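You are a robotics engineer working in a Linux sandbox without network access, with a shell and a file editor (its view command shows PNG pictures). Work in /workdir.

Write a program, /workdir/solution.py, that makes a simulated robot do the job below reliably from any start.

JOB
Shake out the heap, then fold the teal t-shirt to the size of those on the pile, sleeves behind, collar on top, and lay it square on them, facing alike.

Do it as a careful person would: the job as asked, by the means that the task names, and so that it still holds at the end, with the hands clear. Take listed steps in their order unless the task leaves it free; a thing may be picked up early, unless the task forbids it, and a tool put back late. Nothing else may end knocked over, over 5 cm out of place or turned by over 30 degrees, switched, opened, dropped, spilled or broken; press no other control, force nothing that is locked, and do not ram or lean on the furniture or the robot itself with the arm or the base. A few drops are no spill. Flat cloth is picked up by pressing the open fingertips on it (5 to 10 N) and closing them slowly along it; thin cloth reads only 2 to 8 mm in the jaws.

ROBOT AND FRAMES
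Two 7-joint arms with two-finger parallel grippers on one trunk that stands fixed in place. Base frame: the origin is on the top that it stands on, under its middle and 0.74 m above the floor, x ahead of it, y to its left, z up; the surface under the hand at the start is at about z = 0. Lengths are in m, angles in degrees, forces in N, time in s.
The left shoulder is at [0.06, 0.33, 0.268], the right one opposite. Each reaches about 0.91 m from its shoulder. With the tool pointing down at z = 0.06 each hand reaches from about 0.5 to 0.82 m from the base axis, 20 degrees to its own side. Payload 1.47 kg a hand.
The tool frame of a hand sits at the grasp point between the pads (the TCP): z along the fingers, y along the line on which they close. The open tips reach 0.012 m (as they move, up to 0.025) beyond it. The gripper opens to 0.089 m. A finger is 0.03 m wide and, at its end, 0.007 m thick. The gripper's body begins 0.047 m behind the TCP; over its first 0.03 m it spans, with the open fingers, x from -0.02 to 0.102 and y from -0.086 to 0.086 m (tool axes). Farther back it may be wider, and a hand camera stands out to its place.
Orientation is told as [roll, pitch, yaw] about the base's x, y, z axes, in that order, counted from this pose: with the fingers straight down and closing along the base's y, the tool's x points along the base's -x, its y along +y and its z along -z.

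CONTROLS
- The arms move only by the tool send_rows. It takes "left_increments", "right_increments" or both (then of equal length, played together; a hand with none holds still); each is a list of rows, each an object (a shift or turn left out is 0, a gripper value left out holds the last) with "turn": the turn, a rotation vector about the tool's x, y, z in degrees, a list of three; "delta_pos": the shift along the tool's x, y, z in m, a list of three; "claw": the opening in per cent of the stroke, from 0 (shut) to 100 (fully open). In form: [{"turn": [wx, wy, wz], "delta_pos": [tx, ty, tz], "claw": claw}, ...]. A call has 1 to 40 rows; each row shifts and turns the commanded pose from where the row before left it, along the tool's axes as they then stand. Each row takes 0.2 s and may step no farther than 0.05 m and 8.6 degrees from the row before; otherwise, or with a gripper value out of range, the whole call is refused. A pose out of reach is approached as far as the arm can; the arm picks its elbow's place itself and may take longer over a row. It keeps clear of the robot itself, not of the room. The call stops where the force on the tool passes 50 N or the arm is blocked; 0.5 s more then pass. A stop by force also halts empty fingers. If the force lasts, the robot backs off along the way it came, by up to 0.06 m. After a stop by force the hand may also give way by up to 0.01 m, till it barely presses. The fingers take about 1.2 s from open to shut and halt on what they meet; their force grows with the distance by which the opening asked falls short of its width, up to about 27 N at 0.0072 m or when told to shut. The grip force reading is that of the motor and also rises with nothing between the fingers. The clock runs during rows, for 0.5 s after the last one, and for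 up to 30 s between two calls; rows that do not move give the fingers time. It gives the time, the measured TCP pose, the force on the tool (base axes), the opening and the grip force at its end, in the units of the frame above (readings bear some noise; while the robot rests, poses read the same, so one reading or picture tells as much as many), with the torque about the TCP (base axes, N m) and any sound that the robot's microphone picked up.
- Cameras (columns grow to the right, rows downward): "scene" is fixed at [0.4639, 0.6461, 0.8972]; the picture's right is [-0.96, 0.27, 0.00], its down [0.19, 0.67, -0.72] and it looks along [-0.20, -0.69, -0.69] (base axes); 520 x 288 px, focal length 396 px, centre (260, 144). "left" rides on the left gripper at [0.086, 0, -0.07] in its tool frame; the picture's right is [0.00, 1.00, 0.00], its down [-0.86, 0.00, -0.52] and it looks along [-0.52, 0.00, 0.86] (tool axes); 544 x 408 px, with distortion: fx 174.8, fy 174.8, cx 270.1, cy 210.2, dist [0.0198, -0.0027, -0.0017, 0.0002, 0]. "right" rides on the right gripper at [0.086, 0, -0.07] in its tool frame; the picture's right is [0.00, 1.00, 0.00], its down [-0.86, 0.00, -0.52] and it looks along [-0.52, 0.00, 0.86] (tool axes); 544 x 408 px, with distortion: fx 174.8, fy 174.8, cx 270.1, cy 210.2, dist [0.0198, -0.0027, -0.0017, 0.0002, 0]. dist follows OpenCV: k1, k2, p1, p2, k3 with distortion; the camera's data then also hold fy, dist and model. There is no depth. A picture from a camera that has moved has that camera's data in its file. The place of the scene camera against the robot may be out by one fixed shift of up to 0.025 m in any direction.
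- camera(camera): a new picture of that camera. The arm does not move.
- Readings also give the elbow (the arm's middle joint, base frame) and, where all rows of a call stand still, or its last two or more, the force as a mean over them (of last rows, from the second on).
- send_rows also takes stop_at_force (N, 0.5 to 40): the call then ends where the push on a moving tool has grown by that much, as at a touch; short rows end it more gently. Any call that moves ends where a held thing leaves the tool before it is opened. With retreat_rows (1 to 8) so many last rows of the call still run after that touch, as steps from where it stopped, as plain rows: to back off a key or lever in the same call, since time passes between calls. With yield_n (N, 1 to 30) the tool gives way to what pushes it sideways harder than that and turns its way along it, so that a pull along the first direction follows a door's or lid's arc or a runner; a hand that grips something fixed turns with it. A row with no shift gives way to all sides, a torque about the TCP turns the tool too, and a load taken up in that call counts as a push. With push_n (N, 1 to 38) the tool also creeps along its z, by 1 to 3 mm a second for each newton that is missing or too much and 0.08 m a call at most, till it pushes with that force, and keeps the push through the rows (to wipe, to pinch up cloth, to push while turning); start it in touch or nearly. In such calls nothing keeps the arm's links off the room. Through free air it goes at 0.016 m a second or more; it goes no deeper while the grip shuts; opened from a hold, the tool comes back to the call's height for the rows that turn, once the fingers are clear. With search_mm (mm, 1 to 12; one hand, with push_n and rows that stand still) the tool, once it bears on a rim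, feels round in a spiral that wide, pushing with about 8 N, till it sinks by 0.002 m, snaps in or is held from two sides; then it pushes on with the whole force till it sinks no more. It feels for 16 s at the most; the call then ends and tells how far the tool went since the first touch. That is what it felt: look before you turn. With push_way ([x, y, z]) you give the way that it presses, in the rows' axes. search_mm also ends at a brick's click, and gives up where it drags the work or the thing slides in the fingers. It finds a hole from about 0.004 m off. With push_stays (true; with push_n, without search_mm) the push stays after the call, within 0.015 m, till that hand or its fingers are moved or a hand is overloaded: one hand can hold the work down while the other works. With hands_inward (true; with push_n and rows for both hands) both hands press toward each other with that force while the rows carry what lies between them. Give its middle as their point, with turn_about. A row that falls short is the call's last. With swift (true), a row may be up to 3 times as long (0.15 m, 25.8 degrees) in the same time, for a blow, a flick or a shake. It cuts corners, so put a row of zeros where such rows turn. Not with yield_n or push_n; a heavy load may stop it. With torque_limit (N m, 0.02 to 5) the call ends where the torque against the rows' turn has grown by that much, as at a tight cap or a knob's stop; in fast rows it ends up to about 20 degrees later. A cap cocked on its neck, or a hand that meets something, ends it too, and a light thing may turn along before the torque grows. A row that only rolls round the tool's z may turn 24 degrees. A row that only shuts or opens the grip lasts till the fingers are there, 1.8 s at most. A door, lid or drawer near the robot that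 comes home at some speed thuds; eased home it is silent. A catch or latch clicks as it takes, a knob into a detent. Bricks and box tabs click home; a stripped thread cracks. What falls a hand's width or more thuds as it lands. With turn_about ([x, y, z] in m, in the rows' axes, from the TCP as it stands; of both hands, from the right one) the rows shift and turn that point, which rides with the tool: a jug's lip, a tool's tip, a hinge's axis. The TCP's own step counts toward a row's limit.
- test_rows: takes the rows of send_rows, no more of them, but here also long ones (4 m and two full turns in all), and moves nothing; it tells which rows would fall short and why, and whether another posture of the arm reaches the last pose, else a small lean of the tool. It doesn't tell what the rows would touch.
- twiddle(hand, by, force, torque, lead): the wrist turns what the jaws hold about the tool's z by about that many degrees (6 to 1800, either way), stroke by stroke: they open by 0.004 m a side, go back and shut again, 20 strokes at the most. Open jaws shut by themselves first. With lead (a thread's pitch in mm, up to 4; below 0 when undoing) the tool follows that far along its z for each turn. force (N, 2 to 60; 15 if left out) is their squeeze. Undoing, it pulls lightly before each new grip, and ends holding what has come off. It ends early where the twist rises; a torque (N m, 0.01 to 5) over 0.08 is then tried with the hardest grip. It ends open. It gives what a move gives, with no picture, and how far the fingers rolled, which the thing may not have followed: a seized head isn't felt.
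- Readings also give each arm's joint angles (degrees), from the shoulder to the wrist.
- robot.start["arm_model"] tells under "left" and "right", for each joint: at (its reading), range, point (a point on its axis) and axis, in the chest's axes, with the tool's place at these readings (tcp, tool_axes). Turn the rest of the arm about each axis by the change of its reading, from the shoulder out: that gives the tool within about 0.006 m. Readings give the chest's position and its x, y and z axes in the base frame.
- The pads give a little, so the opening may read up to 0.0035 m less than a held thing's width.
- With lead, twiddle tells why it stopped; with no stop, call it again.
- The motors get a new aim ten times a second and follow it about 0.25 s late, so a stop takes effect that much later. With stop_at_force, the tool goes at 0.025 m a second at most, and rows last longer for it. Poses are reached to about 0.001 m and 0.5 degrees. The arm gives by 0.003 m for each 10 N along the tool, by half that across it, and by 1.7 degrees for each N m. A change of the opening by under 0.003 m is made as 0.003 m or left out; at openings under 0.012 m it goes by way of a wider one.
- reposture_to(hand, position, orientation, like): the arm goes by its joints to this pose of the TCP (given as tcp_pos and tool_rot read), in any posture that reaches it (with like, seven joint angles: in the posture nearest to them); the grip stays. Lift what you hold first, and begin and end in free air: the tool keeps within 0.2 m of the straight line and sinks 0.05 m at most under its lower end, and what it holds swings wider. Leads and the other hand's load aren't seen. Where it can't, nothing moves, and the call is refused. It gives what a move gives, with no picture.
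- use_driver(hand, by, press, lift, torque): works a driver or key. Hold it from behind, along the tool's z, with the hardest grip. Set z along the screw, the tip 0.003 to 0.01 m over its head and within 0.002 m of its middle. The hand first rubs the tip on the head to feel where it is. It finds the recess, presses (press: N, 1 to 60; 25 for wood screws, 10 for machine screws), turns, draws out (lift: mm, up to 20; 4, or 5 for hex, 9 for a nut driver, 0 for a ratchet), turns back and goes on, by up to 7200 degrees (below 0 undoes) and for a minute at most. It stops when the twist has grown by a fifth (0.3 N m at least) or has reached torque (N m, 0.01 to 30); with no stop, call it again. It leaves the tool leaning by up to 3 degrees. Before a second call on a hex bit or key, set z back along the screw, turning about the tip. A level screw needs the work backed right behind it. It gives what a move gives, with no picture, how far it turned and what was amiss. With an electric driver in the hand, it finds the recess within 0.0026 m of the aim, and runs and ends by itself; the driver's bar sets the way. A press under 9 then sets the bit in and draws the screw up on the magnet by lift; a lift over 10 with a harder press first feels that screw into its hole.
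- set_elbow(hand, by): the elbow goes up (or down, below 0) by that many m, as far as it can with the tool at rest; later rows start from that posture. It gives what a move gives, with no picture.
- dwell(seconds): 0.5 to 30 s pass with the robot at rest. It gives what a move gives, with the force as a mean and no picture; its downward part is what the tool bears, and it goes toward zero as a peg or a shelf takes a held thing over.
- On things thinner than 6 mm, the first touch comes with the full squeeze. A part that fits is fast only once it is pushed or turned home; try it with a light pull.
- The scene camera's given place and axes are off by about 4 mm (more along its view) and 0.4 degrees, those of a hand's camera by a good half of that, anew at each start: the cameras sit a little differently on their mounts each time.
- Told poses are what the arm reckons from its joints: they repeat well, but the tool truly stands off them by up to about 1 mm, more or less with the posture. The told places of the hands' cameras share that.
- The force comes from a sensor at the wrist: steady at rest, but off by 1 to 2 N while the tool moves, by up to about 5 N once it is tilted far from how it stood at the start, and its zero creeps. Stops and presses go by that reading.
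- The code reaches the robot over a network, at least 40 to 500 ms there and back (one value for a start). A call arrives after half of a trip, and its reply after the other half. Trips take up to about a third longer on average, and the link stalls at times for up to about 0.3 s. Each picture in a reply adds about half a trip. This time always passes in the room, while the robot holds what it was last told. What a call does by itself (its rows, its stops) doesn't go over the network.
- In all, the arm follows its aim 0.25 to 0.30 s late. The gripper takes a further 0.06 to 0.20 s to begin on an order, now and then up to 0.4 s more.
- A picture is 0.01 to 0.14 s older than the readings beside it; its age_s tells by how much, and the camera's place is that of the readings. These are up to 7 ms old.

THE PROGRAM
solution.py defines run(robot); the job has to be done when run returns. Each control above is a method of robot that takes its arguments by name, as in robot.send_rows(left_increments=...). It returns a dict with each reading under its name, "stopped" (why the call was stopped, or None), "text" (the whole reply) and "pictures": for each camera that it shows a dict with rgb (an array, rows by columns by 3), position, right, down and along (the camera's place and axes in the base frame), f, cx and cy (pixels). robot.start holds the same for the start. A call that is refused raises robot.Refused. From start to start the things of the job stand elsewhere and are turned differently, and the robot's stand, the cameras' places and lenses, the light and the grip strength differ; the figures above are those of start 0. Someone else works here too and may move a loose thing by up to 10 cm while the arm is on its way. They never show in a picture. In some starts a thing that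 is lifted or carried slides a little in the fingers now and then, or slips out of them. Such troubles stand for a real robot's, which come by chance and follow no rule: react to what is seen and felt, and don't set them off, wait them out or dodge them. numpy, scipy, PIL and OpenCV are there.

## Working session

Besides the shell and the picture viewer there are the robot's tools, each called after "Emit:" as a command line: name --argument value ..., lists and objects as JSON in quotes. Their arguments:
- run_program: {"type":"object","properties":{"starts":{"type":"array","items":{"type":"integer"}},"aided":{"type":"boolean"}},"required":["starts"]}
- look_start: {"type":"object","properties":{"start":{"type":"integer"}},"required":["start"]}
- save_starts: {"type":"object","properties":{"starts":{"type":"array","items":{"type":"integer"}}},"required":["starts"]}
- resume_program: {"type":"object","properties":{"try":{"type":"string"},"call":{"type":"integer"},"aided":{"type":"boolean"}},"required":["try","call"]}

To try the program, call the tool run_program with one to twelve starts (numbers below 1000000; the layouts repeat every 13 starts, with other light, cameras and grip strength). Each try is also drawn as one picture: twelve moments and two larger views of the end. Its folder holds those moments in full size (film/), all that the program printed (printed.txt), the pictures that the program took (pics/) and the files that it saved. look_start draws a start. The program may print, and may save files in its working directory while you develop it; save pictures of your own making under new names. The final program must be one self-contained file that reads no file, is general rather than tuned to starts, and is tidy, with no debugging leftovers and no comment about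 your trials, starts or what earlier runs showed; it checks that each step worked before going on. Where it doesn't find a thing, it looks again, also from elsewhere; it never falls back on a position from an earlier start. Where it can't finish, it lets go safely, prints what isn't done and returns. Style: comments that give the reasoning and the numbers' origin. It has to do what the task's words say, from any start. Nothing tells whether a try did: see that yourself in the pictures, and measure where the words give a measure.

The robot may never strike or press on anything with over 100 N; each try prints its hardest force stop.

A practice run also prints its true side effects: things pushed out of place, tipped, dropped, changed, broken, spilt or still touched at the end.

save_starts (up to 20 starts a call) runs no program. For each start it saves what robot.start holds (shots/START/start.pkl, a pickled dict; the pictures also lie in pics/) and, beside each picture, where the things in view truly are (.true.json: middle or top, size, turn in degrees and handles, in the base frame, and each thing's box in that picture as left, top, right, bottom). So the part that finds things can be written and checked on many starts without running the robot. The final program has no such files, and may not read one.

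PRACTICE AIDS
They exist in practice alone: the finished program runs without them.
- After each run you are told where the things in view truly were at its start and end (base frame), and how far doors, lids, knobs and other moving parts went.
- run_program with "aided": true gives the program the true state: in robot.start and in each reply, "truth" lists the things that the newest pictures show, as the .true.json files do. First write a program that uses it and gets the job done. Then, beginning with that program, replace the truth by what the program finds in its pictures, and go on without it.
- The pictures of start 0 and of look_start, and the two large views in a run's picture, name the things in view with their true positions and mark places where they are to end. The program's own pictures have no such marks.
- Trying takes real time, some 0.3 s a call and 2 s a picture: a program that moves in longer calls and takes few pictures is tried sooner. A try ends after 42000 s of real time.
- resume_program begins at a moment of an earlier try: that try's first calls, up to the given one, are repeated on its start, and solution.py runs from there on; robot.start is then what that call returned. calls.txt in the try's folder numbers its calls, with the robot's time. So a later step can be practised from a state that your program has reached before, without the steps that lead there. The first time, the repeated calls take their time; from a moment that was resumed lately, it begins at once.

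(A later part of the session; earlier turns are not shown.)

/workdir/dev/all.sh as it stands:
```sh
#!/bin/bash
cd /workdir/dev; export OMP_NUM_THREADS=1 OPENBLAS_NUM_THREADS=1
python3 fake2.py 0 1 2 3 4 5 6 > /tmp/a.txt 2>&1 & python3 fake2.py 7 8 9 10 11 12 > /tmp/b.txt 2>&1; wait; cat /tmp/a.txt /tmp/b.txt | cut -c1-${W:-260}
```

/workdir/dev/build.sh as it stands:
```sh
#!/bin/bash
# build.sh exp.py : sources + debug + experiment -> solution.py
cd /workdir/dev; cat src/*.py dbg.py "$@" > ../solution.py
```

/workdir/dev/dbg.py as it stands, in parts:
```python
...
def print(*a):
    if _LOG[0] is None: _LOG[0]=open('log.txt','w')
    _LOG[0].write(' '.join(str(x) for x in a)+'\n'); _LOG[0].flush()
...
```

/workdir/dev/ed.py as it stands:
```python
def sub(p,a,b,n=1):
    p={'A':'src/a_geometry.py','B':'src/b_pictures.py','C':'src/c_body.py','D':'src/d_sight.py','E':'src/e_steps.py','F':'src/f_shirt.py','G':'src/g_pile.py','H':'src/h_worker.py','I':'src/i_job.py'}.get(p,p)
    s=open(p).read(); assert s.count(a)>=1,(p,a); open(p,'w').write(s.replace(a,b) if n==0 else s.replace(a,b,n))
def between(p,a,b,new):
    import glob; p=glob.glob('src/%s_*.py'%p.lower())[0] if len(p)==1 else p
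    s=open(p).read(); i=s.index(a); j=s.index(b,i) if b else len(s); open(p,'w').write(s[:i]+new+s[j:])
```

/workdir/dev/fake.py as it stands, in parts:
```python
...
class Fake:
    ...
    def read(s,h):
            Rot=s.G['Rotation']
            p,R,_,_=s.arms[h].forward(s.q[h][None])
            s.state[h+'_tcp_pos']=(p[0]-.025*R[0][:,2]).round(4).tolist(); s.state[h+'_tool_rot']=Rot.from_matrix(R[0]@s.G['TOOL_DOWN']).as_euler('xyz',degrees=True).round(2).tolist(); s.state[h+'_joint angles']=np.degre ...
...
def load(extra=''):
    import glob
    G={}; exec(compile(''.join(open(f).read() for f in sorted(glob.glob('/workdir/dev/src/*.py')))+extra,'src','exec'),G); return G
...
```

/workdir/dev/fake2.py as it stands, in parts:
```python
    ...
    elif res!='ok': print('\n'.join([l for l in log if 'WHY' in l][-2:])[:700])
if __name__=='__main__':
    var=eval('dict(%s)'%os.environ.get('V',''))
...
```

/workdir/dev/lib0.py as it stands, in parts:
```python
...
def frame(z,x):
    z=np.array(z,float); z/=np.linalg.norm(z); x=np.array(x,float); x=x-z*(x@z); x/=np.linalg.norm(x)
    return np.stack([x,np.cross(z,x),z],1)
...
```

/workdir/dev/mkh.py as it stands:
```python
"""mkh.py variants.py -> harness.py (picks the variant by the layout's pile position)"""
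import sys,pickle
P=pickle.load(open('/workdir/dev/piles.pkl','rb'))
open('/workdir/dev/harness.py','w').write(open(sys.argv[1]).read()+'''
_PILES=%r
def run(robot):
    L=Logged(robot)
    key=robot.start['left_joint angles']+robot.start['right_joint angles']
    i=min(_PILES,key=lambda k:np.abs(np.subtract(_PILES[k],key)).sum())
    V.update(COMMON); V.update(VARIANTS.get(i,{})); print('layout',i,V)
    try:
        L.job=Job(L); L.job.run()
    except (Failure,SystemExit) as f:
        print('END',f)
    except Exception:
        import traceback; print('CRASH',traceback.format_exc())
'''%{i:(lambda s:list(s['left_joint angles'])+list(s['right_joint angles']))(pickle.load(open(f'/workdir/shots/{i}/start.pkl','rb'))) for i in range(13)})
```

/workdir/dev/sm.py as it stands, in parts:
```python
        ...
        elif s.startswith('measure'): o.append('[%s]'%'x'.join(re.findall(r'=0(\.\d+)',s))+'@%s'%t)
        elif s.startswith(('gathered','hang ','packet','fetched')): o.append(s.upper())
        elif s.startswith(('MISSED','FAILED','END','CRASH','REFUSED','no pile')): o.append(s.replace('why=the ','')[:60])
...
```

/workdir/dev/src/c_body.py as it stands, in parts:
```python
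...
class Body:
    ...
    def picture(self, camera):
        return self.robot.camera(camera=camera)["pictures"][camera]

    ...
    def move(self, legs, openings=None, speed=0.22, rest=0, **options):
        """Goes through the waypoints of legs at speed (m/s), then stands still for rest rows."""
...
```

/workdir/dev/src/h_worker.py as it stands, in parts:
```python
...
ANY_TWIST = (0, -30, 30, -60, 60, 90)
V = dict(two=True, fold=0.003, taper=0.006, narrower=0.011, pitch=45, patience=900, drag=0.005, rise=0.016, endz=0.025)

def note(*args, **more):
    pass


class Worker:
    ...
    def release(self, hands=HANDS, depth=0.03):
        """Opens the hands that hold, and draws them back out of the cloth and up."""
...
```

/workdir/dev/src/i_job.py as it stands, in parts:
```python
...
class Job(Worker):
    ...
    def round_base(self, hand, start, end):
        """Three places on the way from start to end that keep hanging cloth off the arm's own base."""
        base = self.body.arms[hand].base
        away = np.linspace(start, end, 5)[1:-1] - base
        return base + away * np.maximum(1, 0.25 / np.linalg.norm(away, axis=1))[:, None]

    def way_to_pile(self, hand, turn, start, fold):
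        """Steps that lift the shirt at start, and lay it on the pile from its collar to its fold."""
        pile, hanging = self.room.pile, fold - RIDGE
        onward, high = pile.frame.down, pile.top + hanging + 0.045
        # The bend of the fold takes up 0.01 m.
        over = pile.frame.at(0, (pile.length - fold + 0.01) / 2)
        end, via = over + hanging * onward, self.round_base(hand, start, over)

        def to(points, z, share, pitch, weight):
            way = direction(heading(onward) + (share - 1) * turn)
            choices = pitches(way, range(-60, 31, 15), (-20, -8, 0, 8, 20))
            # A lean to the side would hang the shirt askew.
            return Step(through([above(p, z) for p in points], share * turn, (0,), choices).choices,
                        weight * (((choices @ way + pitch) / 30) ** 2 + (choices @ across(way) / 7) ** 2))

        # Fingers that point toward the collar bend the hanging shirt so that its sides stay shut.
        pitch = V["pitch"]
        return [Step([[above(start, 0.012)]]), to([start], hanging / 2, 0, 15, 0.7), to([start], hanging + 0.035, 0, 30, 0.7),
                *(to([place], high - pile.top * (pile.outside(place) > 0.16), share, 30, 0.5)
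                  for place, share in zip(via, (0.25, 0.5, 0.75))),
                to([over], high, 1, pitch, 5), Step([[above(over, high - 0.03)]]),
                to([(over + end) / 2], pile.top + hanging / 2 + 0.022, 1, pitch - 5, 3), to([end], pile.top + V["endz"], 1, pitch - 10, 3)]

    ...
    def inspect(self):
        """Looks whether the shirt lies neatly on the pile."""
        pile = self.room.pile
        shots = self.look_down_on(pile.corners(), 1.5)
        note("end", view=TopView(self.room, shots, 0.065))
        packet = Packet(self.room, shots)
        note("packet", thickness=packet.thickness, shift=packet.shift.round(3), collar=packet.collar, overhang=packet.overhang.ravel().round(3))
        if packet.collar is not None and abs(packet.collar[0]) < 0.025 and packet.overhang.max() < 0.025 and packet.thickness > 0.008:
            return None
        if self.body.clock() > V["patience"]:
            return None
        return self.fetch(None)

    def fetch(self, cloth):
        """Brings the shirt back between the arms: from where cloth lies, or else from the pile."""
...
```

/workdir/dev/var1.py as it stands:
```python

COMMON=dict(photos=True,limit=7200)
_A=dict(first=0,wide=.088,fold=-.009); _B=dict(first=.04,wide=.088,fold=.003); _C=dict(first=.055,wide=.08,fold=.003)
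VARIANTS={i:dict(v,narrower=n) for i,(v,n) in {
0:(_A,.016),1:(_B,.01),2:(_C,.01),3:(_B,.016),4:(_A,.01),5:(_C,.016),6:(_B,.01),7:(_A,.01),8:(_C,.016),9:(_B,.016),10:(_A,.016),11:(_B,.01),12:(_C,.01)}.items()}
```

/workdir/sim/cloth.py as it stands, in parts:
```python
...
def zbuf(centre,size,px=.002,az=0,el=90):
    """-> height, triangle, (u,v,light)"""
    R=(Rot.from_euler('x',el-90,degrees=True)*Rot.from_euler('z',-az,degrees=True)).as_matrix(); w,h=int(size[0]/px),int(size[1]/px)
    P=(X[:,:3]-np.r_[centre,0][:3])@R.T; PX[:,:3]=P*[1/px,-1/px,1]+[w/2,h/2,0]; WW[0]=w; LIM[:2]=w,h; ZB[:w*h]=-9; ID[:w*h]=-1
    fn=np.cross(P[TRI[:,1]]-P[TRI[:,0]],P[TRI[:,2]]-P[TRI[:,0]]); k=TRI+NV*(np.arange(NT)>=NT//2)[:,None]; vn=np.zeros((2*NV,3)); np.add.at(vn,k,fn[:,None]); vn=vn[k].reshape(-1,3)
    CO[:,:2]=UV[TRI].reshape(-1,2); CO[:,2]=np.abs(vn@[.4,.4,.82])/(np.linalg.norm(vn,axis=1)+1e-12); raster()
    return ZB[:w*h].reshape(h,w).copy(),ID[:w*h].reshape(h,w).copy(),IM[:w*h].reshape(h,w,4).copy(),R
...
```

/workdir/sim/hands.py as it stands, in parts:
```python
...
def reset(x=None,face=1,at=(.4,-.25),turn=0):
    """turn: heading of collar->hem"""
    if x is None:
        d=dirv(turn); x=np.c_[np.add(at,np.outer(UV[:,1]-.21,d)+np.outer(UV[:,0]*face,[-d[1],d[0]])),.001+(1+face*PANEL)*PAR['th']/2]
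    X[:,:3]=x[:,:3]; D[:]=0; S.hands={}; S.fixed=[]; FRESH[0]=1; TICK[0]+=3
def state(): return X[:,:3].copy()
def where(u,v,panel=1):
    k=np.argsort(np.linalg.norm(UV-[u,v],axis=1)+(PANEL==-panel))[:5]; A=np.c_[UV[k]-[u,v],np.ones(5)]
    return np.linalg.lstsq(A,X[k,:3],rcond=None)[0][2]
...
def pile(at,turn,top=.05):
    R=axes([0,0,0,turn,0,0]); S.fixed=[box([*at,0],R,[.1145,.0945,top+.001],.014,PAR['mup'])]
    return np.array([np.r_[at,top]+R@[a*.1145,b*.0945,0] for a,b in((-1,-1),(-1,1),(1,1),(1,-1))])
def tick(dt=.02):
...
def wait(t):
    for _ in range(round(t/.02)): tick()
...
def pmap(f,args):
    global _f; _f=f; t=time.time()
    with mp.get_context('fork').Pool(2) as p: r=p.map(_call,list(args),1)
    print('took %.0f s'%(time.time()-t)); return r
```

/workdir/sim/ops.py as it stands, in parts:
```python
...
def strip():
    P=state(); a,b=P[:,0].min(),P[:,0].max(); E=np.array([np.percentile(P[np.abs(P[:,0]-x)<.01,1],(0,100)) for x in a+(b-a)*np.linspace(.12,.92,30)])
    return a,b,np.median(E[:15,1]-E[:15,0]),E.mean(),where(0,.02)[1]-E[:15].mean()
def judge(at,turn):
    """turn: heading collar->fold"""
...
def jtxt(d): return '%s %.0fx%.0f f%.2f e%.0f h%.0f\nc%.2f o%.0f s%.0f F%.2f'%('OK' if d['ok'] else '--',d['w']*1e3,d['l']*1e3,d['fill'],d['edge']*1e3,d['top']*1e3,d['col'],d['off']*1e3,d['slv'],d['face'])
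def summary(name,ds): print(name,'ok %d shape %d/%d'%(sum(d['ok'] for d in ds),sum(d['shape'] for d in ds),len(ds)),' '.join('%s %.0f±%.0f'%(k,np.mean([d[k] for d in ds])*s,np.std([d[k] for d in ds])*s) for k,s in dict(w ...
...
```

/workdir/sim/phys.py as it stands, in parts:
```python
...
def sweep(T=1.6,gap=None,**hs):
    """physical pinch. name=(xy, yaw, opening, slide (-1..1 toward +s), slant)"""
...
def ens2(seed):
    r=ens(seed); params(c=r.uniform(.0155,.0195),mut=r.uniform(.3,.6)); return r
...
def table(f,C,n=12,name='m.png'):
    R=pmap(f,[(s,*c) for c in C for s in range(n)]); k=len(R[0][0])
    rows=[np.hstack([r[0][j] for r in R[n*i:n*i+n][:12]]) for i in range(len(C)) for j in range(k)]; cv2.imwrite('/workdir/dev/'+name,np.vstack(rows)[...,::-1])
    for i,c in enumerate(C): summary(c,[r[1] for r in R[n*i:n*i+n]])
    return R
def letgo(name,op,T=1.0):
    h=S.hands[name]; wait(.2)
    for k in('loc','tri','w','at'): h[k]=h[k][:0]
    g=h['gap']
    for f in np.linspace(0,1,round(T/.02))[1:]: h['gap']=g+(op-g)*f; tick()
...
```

```bash
cd /workdir/sim; cat hands.py; grep -n "def judge" -A26 ops.py; sed -n 1,12p cloth.py | cut -c1-260
```

```text
from cloth import *
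import time,multiprocessing as mp
def dirv(a): return np.array([np.cos(np.radians(a)),np.sin(np.radians(a))])
def axes(p):
    """pose = x,y,z of the tips, heading of the closing line, lean vector (where the fingers point)"""
    return (Rot.from_rotvec([p[5],-p[4],0],degrees=True)*Rot.from_euler('z',p[3],degrees=True)).as_matrix()
def layers(xy):
    """cloth under a point, top first: (z, triangle, weights)"""
    P=X[:,:3][TRI]; b,c,p=P[:,1,:2]-P[:,0,:2],P[:,2,:2]-P[:,0,:2],np.asarray(xy)[:2]-P[:,0,:2]; cr=lambda a,b:a[:,0]*b[:,1]-a[:,1]*b[:,0]
    d=cr(b,c)+1e-14; u,v=cr(p,c)/d,cr(b,p)/d; W=np.c_[1-u-v,u,v]
    return sorted([(P[t,:,2]@W[t],t,W[t]) for t in np.flatnonzero(W.min(1)>0)],key=lambda h:-h[0])
class S: hands={}; fixed=[]; clock=0; force={}
def reset(x=None,face=1,at=(.4,-.25),turn=0):
    """turn: heading of collar->hem"""
    if x is None:
        d=dirv(turn); x=np.c_[np.add(at,np.outer(UV[:,1]-.21,d)+np.outer(UV[:,0]*face,[-d[1],d[0]])),.001+(1+face*PANEL)*PAR['th']/2]
    X[:,:3]=x[:,:3]; D[:]=0; S.hands={}; S.fixed=[]; FRESH[0]=1; TICK[0]+=3
def state(): return X[:,:3].copy()
def where(u,v,panel=1):
    k=np.argsort(np.linalg.norm(UV-[u,v],axis=1)+(PANEL==-panel))[:5]; A=np.c_[UV[k]-[u,v],np.ones(5)]
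    return np.linalg.lstsq(A,X[k,:3],rcond=None)[0][2]
def box(c,R,half,r,mu,vel=(0,0,0)): return np.array([[*c,0],[*R[:,0],0],[*R[:,1],0],[*R[:,2],0],[*np.maximum(np.subtract(half,r),0),0],[*vel,0],[r,(r+.002)**2,mu,0]])
def pile(at,turn,top=.05):
    R=axes([0,0,0,turn,0,0]); S.fixed=[box([*at,0],R,[.1145,.0945,top+.001],.014,PAR['mup'])]
    return np.array([np.r_[at,top]+R@[a*.1145,b*.0945,0] for a,b in((-1,-1),(-1,1),(1,1),(1,-1))])
def tick(dt=.02):
    n=0; steps=round(dt/.001); B=list(S.fixed)
    for h in S.hands.values():
        h['mid']=h['mid']+(h['aim']-h['mid'])*min(1,dt/.07); h['pose']=h['pose']+(h['mid']-h['pose'])*min(1,dt/.07)
        R=axes(h['pose']); P=h['pose'][:3]+h['loc']@R.T; k=slice(n,n+len(P)); n+=len(P); h['k']=k
        AI[k]=TRI[h['tri']]; AD[k,0,:3]=h['w']; AD[k,0,3]=.5; AD[k,1,:3]=h['at']; AD[k,2,:3]=(P-h['at'])/(NS*steps); AD[k,3]=0; h['at']=P
        if h.get('solid'):
            C=[h['pose'][:3]+R@[s*(h['gap']/2+.0055),0,.035] for s in(-1,1)]; C0=h.get('C',C); h['C']=C
            B+=[box(c0,R,[.006,.015,.036],.006,h['solid'],(c-c0)/(NS*steps)) for c,c0 in zip(C,C0)]
        if h.get('fingers') and 'fz' in h:
            Q=R@Rot.from_euler('x',-np.arctan(h['slant'])).as_matrix()
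            C=[h['pose'][:3]+R@[s*(h['gap']/2+.007),0,z+.012*abs(Q[2,1])*0]+Q@[0,0,.04] for s,z in zip((-1,1),h['fz'])]; C0=h.get('C',C); h['C']=C
            B+=[box(c0,Q,[.007,.016,.04],.006,h['fingers'],(c-c0)/(NS*steps)) for c,c0 in zip(C,C0)]
            c=h['pose'][:3]+Q@[0,0,.097]; c0=h.get('C2',c); h['C2']=c; B+=[box(c0,Q,[.05,.02,.02],.008,.3,(c-c0)/(NS*steps))]
    NA[0]=n; NB[0]=len(B); STEPS[0]=steps
    if B: BOX[:len(B)]=B
    advance(); S.clock+=dt
    for h in S.hands.values(): h['F']=-AD[h['k'],3,:3].sum(0)/(NS*steps)*PAR['rho']*AREA/NV/DT**2
def wait(t):
    for _ in range(round(t/.02)): tick()
def pinch(**hs):
    """name=(xy, heading of closing line, opening=.034, most layers=9, floor=0, slide=0)"""
    th=PAR['th']; new=[]
    for name,a in hs.items():
        xy,yaw,op,most,floor,slide,slant=(*a,*(0,0,.034,9,0,0,0)[len(a):]); p=np.r_[xy[:2],floor+.001,yaw,0,0]; R=axes(p); rows=[]; half=op/2+.002
        for s in np.r_[np.arange(half,.007,-.011),-np.arange(half,.007,-.011)]:
            for y in np.array((-.012,0,.012))[:1+2*(half-abs(s)>=.02*slant)]+slant*(half-abs(s)-.015):
                Ls=layers(p[:3]+R@[s,y,0]); n=min(most,len(Ls))
                rows+=[(s,y,z-p[2],n-1-k,len(Ls)-n,t,*w) for k,(z,t,w) in enumerate(Ls[:n])]
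        r=np.array(rows).reshape(-1,9); base=(r[:,4].max() if len(r) else 0)*th
        h=S.hands[name]=dict(pose=p,mid=p,aim=p,loc=r[:,:3].copy(),tri=r[:,5].astype(int),w=r[:,6:],at=p[:3]+r[:,:3]@R.T,r=r,half=half,base=base,gap=(r[:,3].max()+1)*2*th if len(r) else 0); new.append((h,p,slide*half*np.r_[R[:,0],0,0,0]))
    for f in np.linspace(0,1,7)[1:]:
        for h,_,_ in new: h['loc']=h['r'][:,:3]*(1-f)+tent(h,0)*f
        tick()
    for f in np.linspace(0,1,21)[1:]:
        for h,p,sl in new: h['loc']=tent(h,f); h['pose']=h['mid']=h['aim']=p+sl*(1-np.cos(f*np.pi/2))
        tick()
    wait(.06)
def tent(h,f):
    s,y,_,k=h['r'].T[:4]; c,n=np.cos(f*np.pi/2),np.sin(f*np.pi/2); th=PAR['th']
    return np.c_[s*c+np.sign(s)*(k+1.3)*th*n,y,(h['half']-abs(s))*n+k*th*c+h['base']]
def move(speed=.2,stop=None,**ways):
    """name=[poses]; short poses keep the rest; headings are given as turns since the pinch"""
    for k in range(len(next(iter(ways.values())))):
        A={n:S.hands[n]['aim'] for n in ways}; B={}
        for n,w in ways.items():
            h=S.hands[n]; h.setdefault('yaw0',h['aim'][3]); B[n]=np.r_[w[k],A[n][len(w[k]):]]
            if len(w[k])>3: B[n][3]+=h['yaw0']
        t=max(max(np.linalg.norm((B[n]-A[n])[:3])/speed,np.linalg.norm((B[n]-A[n])[3:])/60) for n in ways)
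        for f in np.linspace(0,1,max(1,round(t/.02))+1)[1:]:
            for n in ways: S.hands[n]['aim']=A[n]+f*(B[n]-A[n])
            tick()
            if stop and max(np.linalg.norm(S.hands[n]['F'][:2]) for n in ways)>stop:
                for n in ways: S.hands[n]['aim']=S.hands[n]['mid']
                return
def release(*names,rest=.5):
    wait(.24)
    for n in names or list(S.hands): del S.hands[n]
    wait(rest)
def pos(n): return S.hands[n]['aim'][:3].copy()
def _call(a): return _f(*a) if isinstance(a,tuple) else _f(a)
def pmap(f,args):
    global _f; _f=f; t=time.time()
    with mp.get_context('fork').Pool(2) as p: r=p.map(_call,list(args),1)
    print('took %.0f s'%(time.time()-t)); return r
54:def judge(at,turn):
55-    """turn: heading collar->fold"""
56-    z,t,m,R=zbuf(at,(.5,.5),.002,az=turn); k=t>=0; y,x=(np.argwhere(k).T-125)*.002
57-    (cx,cy),(a,b),ang=cv2.minAreaRect(np.c_[x,y].astype(np.float32)); ang%=180
58-    if 45<ang<135: a,b=b,a
59-    ang=(ang+45)%90-45; u,v=np.abs(m[...,0]),m[...,1]; fr=k&(t<NT//2); r=np.hypot(u,v); col=fr&(r<.06)
60-    d=dict(w=b,l=a,fill=k.sum()*4e-6/(a*b),edge=np.abs(np.abs([x.min(),x.max(),y.min(),y.max()])-[.1145,.1145,.0945,.0945]).max(),ang=ang,top=z.max(),h90=np.percentile(z[k],90)-.05,
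61-      col=col.sum()*4e-6/.0047,off=(np.argwhere(col)[:,0].mean()-125)*.002-cy if col.any() else 1,slv=(k&(u>.145+.1*v)).sum()*.04,
62-      face=min((fr&(u<.07)&(v>.03)&(v<.2)).sum()*4e-6/(.14*.17),1),cx=cx,cy=cy)
63-    d['ok']=abs(b-.189)<.025 and abs(a-.229)<.025 and d['edge']<.025 and d['col']>.75 and abs(d['off'])<.02 and d['slv']<15 and d['face']>.88 and d['fill']>.83
64-    d['shape']=abs(b-.189)<.027 and d['col']>.75 and abs(d['off'])<.02 and d['slv']<15 and d['face']>.88 and d['fill']>.84 and abs(ang)<9
65-    return d
66-def jtxt(d): return '%s %.0fx%.0f f%.2f e%.0f h%.0f\nc%.2f o%.0f s%.0f F%.2f'%('OK' if d['ok'] else '--',d['w']*1e3,d['l']*1e3,d['fill'],d['edge']*1e3,d['top']*1e3,d['col'],d['off']*1e3,d['slv'],d['face'])
67-def summary(name,ds): print(name,'ok %d shape %d/%d'%(sum(d['ok'] for d in ds),sum(d['shape'] for d in ds),len(ds)),' '.join('%s %.0f±%.0f'%(k,np.mean([d[k] for d in ds])*s,np.std([d[k] for d in ds])*s) for k,s in dict(w=1e3,l=1e3,fill=100,top=1e3,h90=1e3,off=1e3,cx=1e3,cy=1e3,yc=1e3,yh=1e3,hang=1e3).items() if k in ds[0]))
68-def ridge(op=.04,most=9,fold=.227,pitch=0,o=None,err=0):
69-    a,b,w,y,_=strip(); pinch(R=((a+fold,y+err),0,op,most)); hang=fold-op/2; p=pos('R')
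70-    move(.14,R=[(*p[:2],hang+.085)]); wait(.6); at=p[:2]+[hang-(hang-.028)/2,0]; rect=pile(at,0)
71-    if o is not None: o.append(picture(size=(.32,.32),el=0,az=-90))
72-    move(.1,R=[(*p[:2],hang+.06),(p[0]+hang/2,p[1],hang/2+.07,0,pitch/2,0),(p[0]+hang,p[1],.08,0,pitch,0)]); release()
73-    d=judge(at,0)
74-    if o is not None: o.append(picture(at,(.32,.32),az=90,rect=rect,text=jtxt(d)))
75-    return d
76-def crease(s,x,xh,r,op=.034):
77-    n=lambda:r.normal(0,.003,3); pinch(L=(where(s*x,.048)+n(),90,op),R=(where(s*xh,.40)+n(),90,op))
78-def first(s,W,taper,r,start,end,o=None):
79-    """full lift, laid without turning over, from depth start to end"""
80-    x=W/2+.006; crease(s,x,x-taper,r); hang=.235+x; g=np.sign(end-start); hoist(start,hang+.035,.38,shake=0); both(.05,(start,hang+.012)); wait(.5)
"""own two-layer t-shirt model. x = run, y = -depth (wall at y=0), z up."""
import os; os.environ['OMP_NUM_THREADS']=os.environ['OPENBLAS_NUM_THREADS']='1'
from jit import *
import cv2; cv2.setNumThreads(0)
from scipy.spatial import Delaunay
from scipy.spatial.transform import Rotation as Rot
SP=float(os.environ.get('SP',.015))
GRID=int(os.environ.get('GRID',1))
HALF=np.array([(0,.012),(.033,.009),(.052,0),(.066,.013),(.136,.042),(.247,.106),(.203,.188),(.163,.180),(.154,.26),(.150,.42),(0,.42)]); SEAM=[0,0,1,1,1,0,1,1,1,0]
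def mesh():
    B=[];S=[]
    for k in range(len(SEAM)):
```

```bash
cd /workdir/dev; python3 big.py -c 4 -p .001 -s '(.34,.34)' -z .065 ../runs/014*start{26,30,33,36}/v*_end.pkl; python3 - <<'E'
import pickle,glob
f=glob.glob('/workdir/runs/014*start36/v*_end.pkl')[0]; d=pickle.load(open(f,'rb'))
for t in d['all']:
    if 'shirt' in t['name'] or 'pile' in t['name']: print(t)
E
```

```text
{'name': 'teal t-shirt', 'centre': [0.358, -0.418, 0.067], 'corners': [[0.25, -0.493, 0.063], [0.478, -0.502, 0.044], [0.48, -0.341, 0.066], [0.263, -0.337, 0.069]], 'top_z': 0.098, 'own_corners': [[0.407, -0.416, 0.051], [0.396, -0.426, 0.051], [0.408, -0.399, 0.073], [0.413, -0.43, 0.051]], 'lies_open': 0.28, 'neck': [0.491, -0.413, 0.048]}
{'name': 'folded teal t-shirt', 'centre': [0.359, -0.416, 0.039], 'size': [0.189, 0.229, 0.021], 'yaw': -94.0, 'tilt': 0, 'foot_top_z': [0.029, 0.05]}
{'name': 'folded teal t-shirt', 'centre': [0.365, -0.417, 0.018], 'size': [0.189, 0.229, 0.021], 'yaw': -95.0, 'tilt': 0, 'foot_top_z': [0.006, 0.03]}
```

View /workdir/dev/m.png

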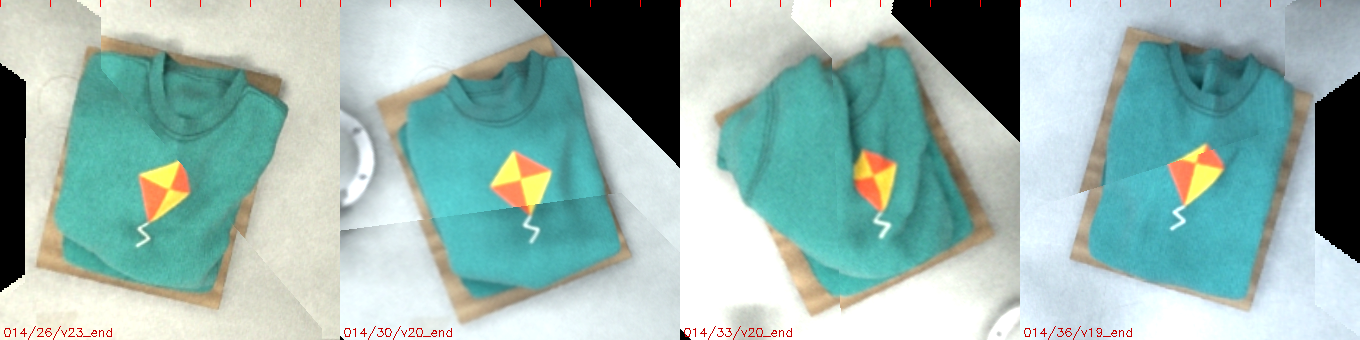

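```bash
cd /workdir/sim; cat > f1.py <<'E'
from phys import *
import copy,os,sys,e2
ST=e2.ST
def gathered(seed):
    r=ens2(seed%24); r=np.random.RandomState(seed); reset(ST[6][seed%24]); wait(.1)
    a,b,w,y,_=strip(); y+=r.normal(0,.003); fold=.232+r.normal(0,.003)
    x=e2.two(a+fold,y,.088,0,.01); sweep(R=((x,y),0,.088,1,0)); wait(.2)
    return state(),copy.deepcopy(S.hands)
if not os.path.exists('gath.pkl'): pickle.dump(pmap(gathered,range(24)),open('gath.pkl','wb'))
GA=pickle.load(open('gath.pkl','rb'))
def hmap(at):
    z,t,m,R=zbuf(at,(.32,.32),.0024,az=90); im=cv2.applyColorMap(np.clip((z-.05)/.06*255,0,255).astype(np.uint8),cv2.COLORMAP_JET)[...,::-1].copy(); im[t<0]=255; return im
def cut(at,axis,off):
    im=np.full((70,133,3),255,np.uint8); P=state()-np.r_[at,.05]
    for t,T in enumerate(P[TRI]):
        s=T[:,axis]-off; q=[T[i]+(T[i-1]-T[i])*s[i]/(s[i]-s[i-1]) for i in range(3) if s[i]*s[i-1]<0]
        if len(q)==2: m=UV[TRI[t]].mean(0); cv2.line(im,*[(int(16*(66+p[1-axis]/.002)),int(16*(64-p[2]/.0012))) for p in q],(0,160,0) if abs(m[0])>.165 else (200,0,0) if m[1]<.232 else (0,0,200),1,cv2.LINE_AA,4)
    return im
def result(ref):
    at=(X[:,:2].min(0)+X[:,:2].max(0))/2; d=judge(at,0); d['cx'],d['cy']=at-ref; d['yh']=X[:,0].max()-np.median(X[UV[:,1]>.415,0]); d['top']-=.05
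    return [np.vstack([picture(at,(.32,.32),px=.0024,az=90,rect=pile(at,0),text=jtxt(d)),cut(at,1,0),cut(at,1,.06)])],d
def place(lp=-45,mp=-40,ep=-30,up=(-10,-20),drag=0,bow=0,endz=.075,wipe=0,op=.03,sink=0):
    p=pos('R'); q=p[:2]; hang=.162; e=q[0]+hang+drag
    move(.14,R=[(*q,hang*.55,0,up[0],0),(*q,hang+.04,0,up[1],0),(*q,hang+.095,0,lp,0)]); wait(.6); pile((e-.047,q[1]),0)
    move(.1,R=[(*q,hang+.065-sink),((q[0]+e)/2+bow,q[1],hang/2+.072+bow-sink/2,0,mp,0),(e,q[1],endz,0,ep,0)])
    letgo('R',op,.4); p=pos('R'); b=.07*np.array([-np.sin(np.radians(ep-wipe)),0,np.cos(np.radians(ep-wipe))]); move(.15,R=[p+b,p+b+[0,0,.06]]); release()
    return np.array([e,q[1]])
def start(seed):
    ens2(seed); reset(GA[seed][0]); S.hands=copy.deepcopy(GA[seed][1])
def run(seed,kw):
    start(seed); return result(place(**kw))
L=dict(lp=-30,mp=-15,ep=0)
if __name__=='__main__': table(run,[({},),(dict(drag=.04),),(dict(drag=.04,bow=.025),),(L,),(dict(L,drag=.04,wipe=60),)],12)
E
python3 f1.py
```

```text
took 32 s
took 92 s
({},) ok 9 shape 9/12 w 187±16 l 222±12 fill 88±4 top 45±8 h90 37±5 off -2±11 cx -47±7 cy -5±10 yh 162±12
({'drag': 0.04},) ok 7 shape 7/12 w 191±20 l 224±11 fill 87±5 top 44±5 h90 34±4 off -3±13 cx -49±8 cy -4±12 yh 168±10
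({'drag': 0.04, 'bow': 0.025},) ok 9 shape 8/12 w 188±20 l 224±12 fill 88±4 top 45±9 h90 37±6 off -5±13 cx -42±6 cy -6±10 yh 154±12
({'lp': -30, 'mp': -15, 'ep': 0},) ok 7 shape 8/12 w 189±16 l 226±12 fill 89±4 top 44±12 h90 36±9 off -3±15 cx -47±8 cy -3±7 yh 149±16
({'lp': -30, 'mp': -15, 'ep': 0, 'drag': 0.04, 'wipe': 60},) ok 7 shape 7/12 w 188±17 l 226±9 fill 89±4 top 43±10 h90 35±8 off -2±13 cx -51±9 cy -2±8 yh 159±15
```

View /workdir/dev/m.png

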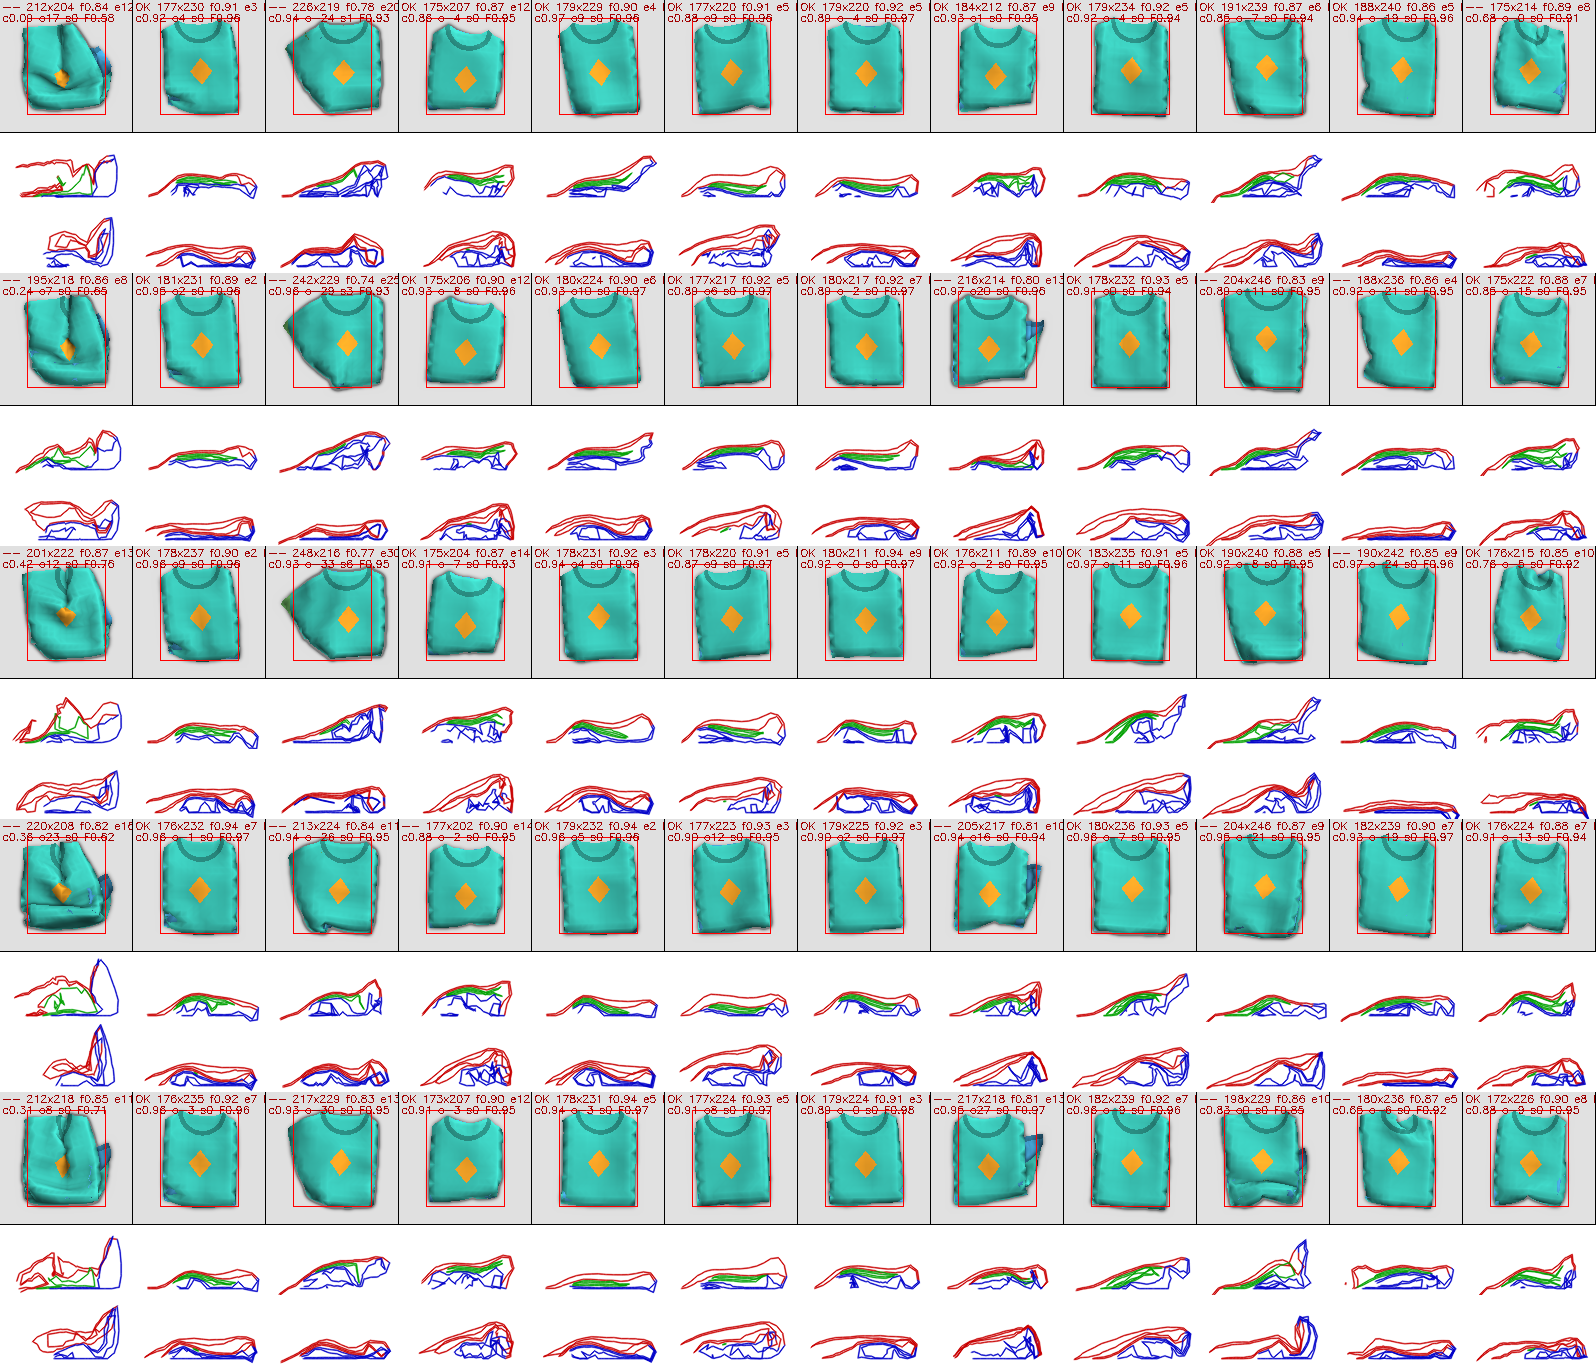

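```bash
cd /workdir/sim; cat > f2.py <<'E'
from f1 import *
def mk(seed):
    start(seed); ref=place(drag=.02); return state(),S.fixed,ref
if not os.path.exists('pk2.pkl'): pickle.dump(pmap(mk,range(24)),open('pk2.pkl','wb'))
PK=pickle.load(open('pk2.pkl','rb'))
def hand(p,gap,mu=.8):
    p=np.array(p,float); S.hands['R']=dict(pose=p,mid=p,aim=p,loc=np.zeros((0,3)),tri=np.zeros(0,int),w=np.zeros((0,3)),at=np.zeros((0,3)),gap=gap,solid=mu)
def run(seed,how,z=.066):
    ens2(seed); reset(PK[seed][0]); S.fixed=PK[seed][1]; ref=PK[seed][2]; c=ref-[.047,0]; wait(.1)
    if how=='pat':
        hand([c[0]-.03,c[1],.12,90,0,0],.089)
        for x in(-.035,.02,.075): move(.2,R=[(c[0]+x,c[1],.115),(c[0]+x,c[1],z)]); wait(.2); move(.2,R=[(c[0]+x,c[1],.115)])
    if how=='pat2':
        hand([c[0]-.03,c[1],.12,0,0,0],.089)
        for y in(0,.06,-.06): move(.2,R=[(c[0]+.025,c[1]+y,.115),(c[0]+.025,c[1]+y,z)]); wait(.2); move(.2,R=[(c[0]+.025,c[1]+y,.115)])
    if how=='stroke':
        hand([c[0]-.07,c[1],.12,90,0,0],.07); move(.1,R=[(c[0]-.07,c[1],z),(c[0]+.11,c[1],z),(c[0]+.11,c[1],.13)])
    release(); return result(ref)
if __name__=='__main__': table(run,[('none',),('pat',),('pat2',),('stroke',.082)],12)
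E
python3 f2.py
```

```text
took 37 s
took 25 s
('none',) ok 9 shape 9/12 w 185±16 l 223±12 fill 89±4 top 41±7 h90 34±5 off -4±11 cx -48±7 cy -6±11 yh 167±10
('pat',) ok 9 shape 9/12 w 186±16 l 223±12 fill 89±3 top 39±5 h90 33±5 off -4±11 cx -47±8 cy -6±11 yh 168±10
('pat2',) ok 9 shape 9/12 w 186±16 l 223±11 fill 89±4 top 39±6 h90 33±5 off -4±11 cx -47±7 cy -6±11 yh 168±9
('stroke', 0.082) ok 9 shape 9/12 w 187±17 l 220±16 fill 89±3 top 41±9 h90 34±6 off -8±13 cx -39±19 cy -5±13 yh 169±10
```

```bash
cd /workdir/dev; python3 - <<'E'
from ed import *
sub('I','''        over = pile.frame.at(0, (pile.length - fold + 0.01) / 2)
        end, via = over + hanging * onward, self.round_base(hand, start, over)''','''        end = pile.frame.at(0, (pile.length - fold + 0.01) / 2 + hanging)
        # The shirt is drawn along for the last bit, which pulls its lower half straight.
        over = end - (hanging + V["pull"]) * onward
        via = self.round_base(hand, start, over)''')
sub('H','V = dict(two=True,','V = dict(pull=0.015, again=False, two=True,')
sub('I','''        if packet.collar is not None and abs''','''        if V["again"]:
            note("placed", photos=True)
            return self.fetch(None)
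        if packet.collar is not None and abs''')
s=open('sm.py').read()
s=s.replace("('gathered','hang ','packet','fetched')","('ridge','gathered','hang ','packet','fetched')"); open('sm.py','w').write(s)
E
echo "COMMON=dict(photos=True,limit=7200,again=True)
VARIANTS={}" > var1.py
for m in 1 -1; do echo M=$m; REDO=1 FACE=0 M=$m END=1 W=200 ./all.sh | sed 's/rais:-[0-9]*\/[0-9]* //g' ; done
```

```text
M=1
0 ok t 482.1 rep 98 cpu 35 rais:10/11 rais:13/12 carr:8/19 carr:15/25
1 ok t 460.1 rep 86 cpu 33 rais:10/19 rais:4/14 rais:23/1 carr:20/15 carr:14/15 carr:4/32
2 ok t 477.8 rep 88 cpu 32 rais:18/15 rais:11/14 carr:13/17 carr:18/20
3 ok t 485.9 rep 100 cpu 36 rais:10/11 rais:13/14 carr:20/15 carr:14/17
4 ok t 488.5 rep 96 cpu 34 rais:10/11 rais:5/14 rais:24/6 carr:6/20 carr:5/25
5 ok t 508.7 rep 108 cpu 48 rais:30/0 rais:3/7 rais:9/19 carr:10/9 carr:11/24 carr:5/185
6 ok t 452.9 rep 88 cpu 34 rais:9/11 rais:4/14 rais:30/3 carr:24/16 carr:30/21
7 ok t 473.0 rep 98 cpu 38 rais:30/1 rais:1/111 rais:30/1 carr:21/12 carr:17/18 carr:10/26
8 ok t 445.9 rep 76 cpu 32 rais:30/1 rais:16/10 carr:20/25 carr:5/30 carr:15/32
9 ok t 469.9 rep 92 cpu 35 rais:9/10 rais:5/14 rais:30/3 carr:18/22 carr:11/27 carr:5/46
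10 ok t 481.0 rep 98 cpu 37 rais:10/11 rais:13/13 carr:20/16 carr:22/20
11 ok t 476.6 rep 92 cpu 33 rais:9/12 rais:4/14 rais:21/6 carr:3/25 carr:8/33
12 ok t 476.9 rep 93 cpu 35 rais:10/10 rais:8/16 rais:8/15 rais:4/17 rais:28/5 carr:26/12 carr:27/20
M=-1
0 ok t 510.9 rep 104 cpu 37 rais:10/11 rais:13/12 carr:14/19 carr:2/19 carr:5/37
1 ok t 492.7 rep 94 cpu 40 rais:9/19 rais:5/13 rais:23/0 carr:28/17 carr:6/29 carr:5/32
2 ok t 478.5 rep 83 cpu 36 rais:10/15 rais:11/15 carr:3/22 carr:2/24 carr:3/26
3 ok t 483.6 rep 96 cpu 37 rais:10/11 rais:13/15 carr:4/16 carr:10/18 carr:10/19
4 ok t 506.6 rep 101 cpu 35 rais:10/11 rais:5/14 rais:24/6 carr:9/10 carr:3/18
5 ok t 490.3 rep 106 cpu 48 rais:30/0 rais:9/19 carr:10/15 carr:17/17 carr:8/31
6 ok t 477.1 rep 87 cpu 36 rais:10/11 rais:4/15 rais:22/4 carr:18/11 carr:17/14 carr:25/16
7 ok t 482.8 rep 96 cpu 40 rais:30/1 rais:1/111 rais:5/11 rais:30/1 carr:7/21 carr:24/21 carr:8/27
8 ok t 469.5 rep 87 cpu 35 rais:30/1 rais:16/10 carr:22/18 carr:24/20 carr:20/27
9 ok t 475.6 rep 89 cpu 38 rais:10/10 rais:5/15 rais:22/4 carr:13/16 carr:15/18 carr:18/23
10 ok t 483.6 rep 93 cpu 38 rais:10/11 rais:13/13 carr:30/12 carr:29/14 carr:18/18
11 ok t 470.3 rep 90 cpu 33 rais:10/12 rais:4/14 rais:21/6 carr:6/19 carr:2/40 carr:-46/605
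12 ok t 477.4 rep 89 cpu 36 rais:9/11 rais:7/15 rais:5/15 rais:30/3 carr:25/9 carr:23/11 carr:10/16
```

```bash
cd /workdir/sim; cat > f3.py <<'E'
from f1 import *
def two(x,y,op=.088,slide=0,lift=.01,dx=.05,apart=0,slant=0,shift=0):
    sweep(L=((x,y+dx),0,op,slide,slant),R=((x,y-dx),0,op,slide,0))
    move(.1,**{n:[(*(pos(n)[:2]+[0,s*apart]),lift),(*(pos(n)[:2]+[shift,s*apart]),min(lift,.02))] for n,s in zip('LR',(1,-1))}); wait(.2); p=pos('R')
    for h in S.hands.values():
        for k in('loc','tri','w','at'): h[k]=h[k][:0]
    for f in np.linspace(0,1,25):
        for h in S.hands.values(): h['gap']=.008+.025*f
        tick()
    move(.2,**{n:[(*pos(n)[:2],.1)] for n in'LR'}); release(rest=.5); return p[0]
def run(seed,firsts=({},),op=.088,slide=1,off=0,dx=0,fold=.232,kw={}):
    r=ens2(seed%24); r=np.random.RandomState(seed); reset(ST[6][seed%24]); wait(.1)
    a,b,w,y,_=strip(); y+=r.normal(0,.003); fold+=r.normal(0,.003); x=a+fold
    low=[X[(UV[:,0]*s>.2),2].mean() for s in(-1,1)]; s=(-1,1)[np.argmin(low)]; side=np.sign(where(s*.08,.2)[1]-y)
    for f in firsts: x=two(x,y,**f)
    sweep(R=((x+dx,y+side*off),0,op,slide,0)); wait(.2)
    return result(place(drag=.015,**kw))
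C=dict(base={},dx6=dict(firsts=[dict(dx=.062)]),apart=dict(firsts=[dict(apart=.004)]),op6=dict(op=.06),sym=dict(slide=0),twice=dict(firsts=[{},dict(slide=1)],op=.05,slide=0),
 offp=dict(off=.013),offm=dict(off=-.013),sl=dict(firsts=[dict(slant=.7)]),s5=dict(firsts=[dict(slide=.5)]),s1=dict(firsts=[dict(slide=1)]),sm=dict(firsts=[dict(slide=-1)]),f22=dict(fold=.218),
 dxm=dict(dx=-.02),dxp=dict(dx=.02),up=dict(kw=dict(up=(-30,-45))),first6=dict(firsts=[dict(op=.06)]),narrow=dict(op=.035,slide=0),high=dict(firsts=[dict(lift=.06)]))
if __name__=='__main__':
    for k in sys.argv[1:] or C:
        R=pmap(lambda s:run(s,**C[k]),range(72)); summary(k,[r[1] for r in R]); sys.stdout.flush(); pickle.dump(R,open('/tmp/f3_%s.pkl'%k,'wb'))
E
nohup nice -n 15 python3 f3.py > f3.out 2>&1 &
cd /workdir/dev; python3 mkh.py var1.py; ./build.sh harness.py; python3 -c "import ast;ast.parse(open('/workdir/solution.py').read())"; sleep 5; cat ../sim/f3.out
```

```text
(no output)
```

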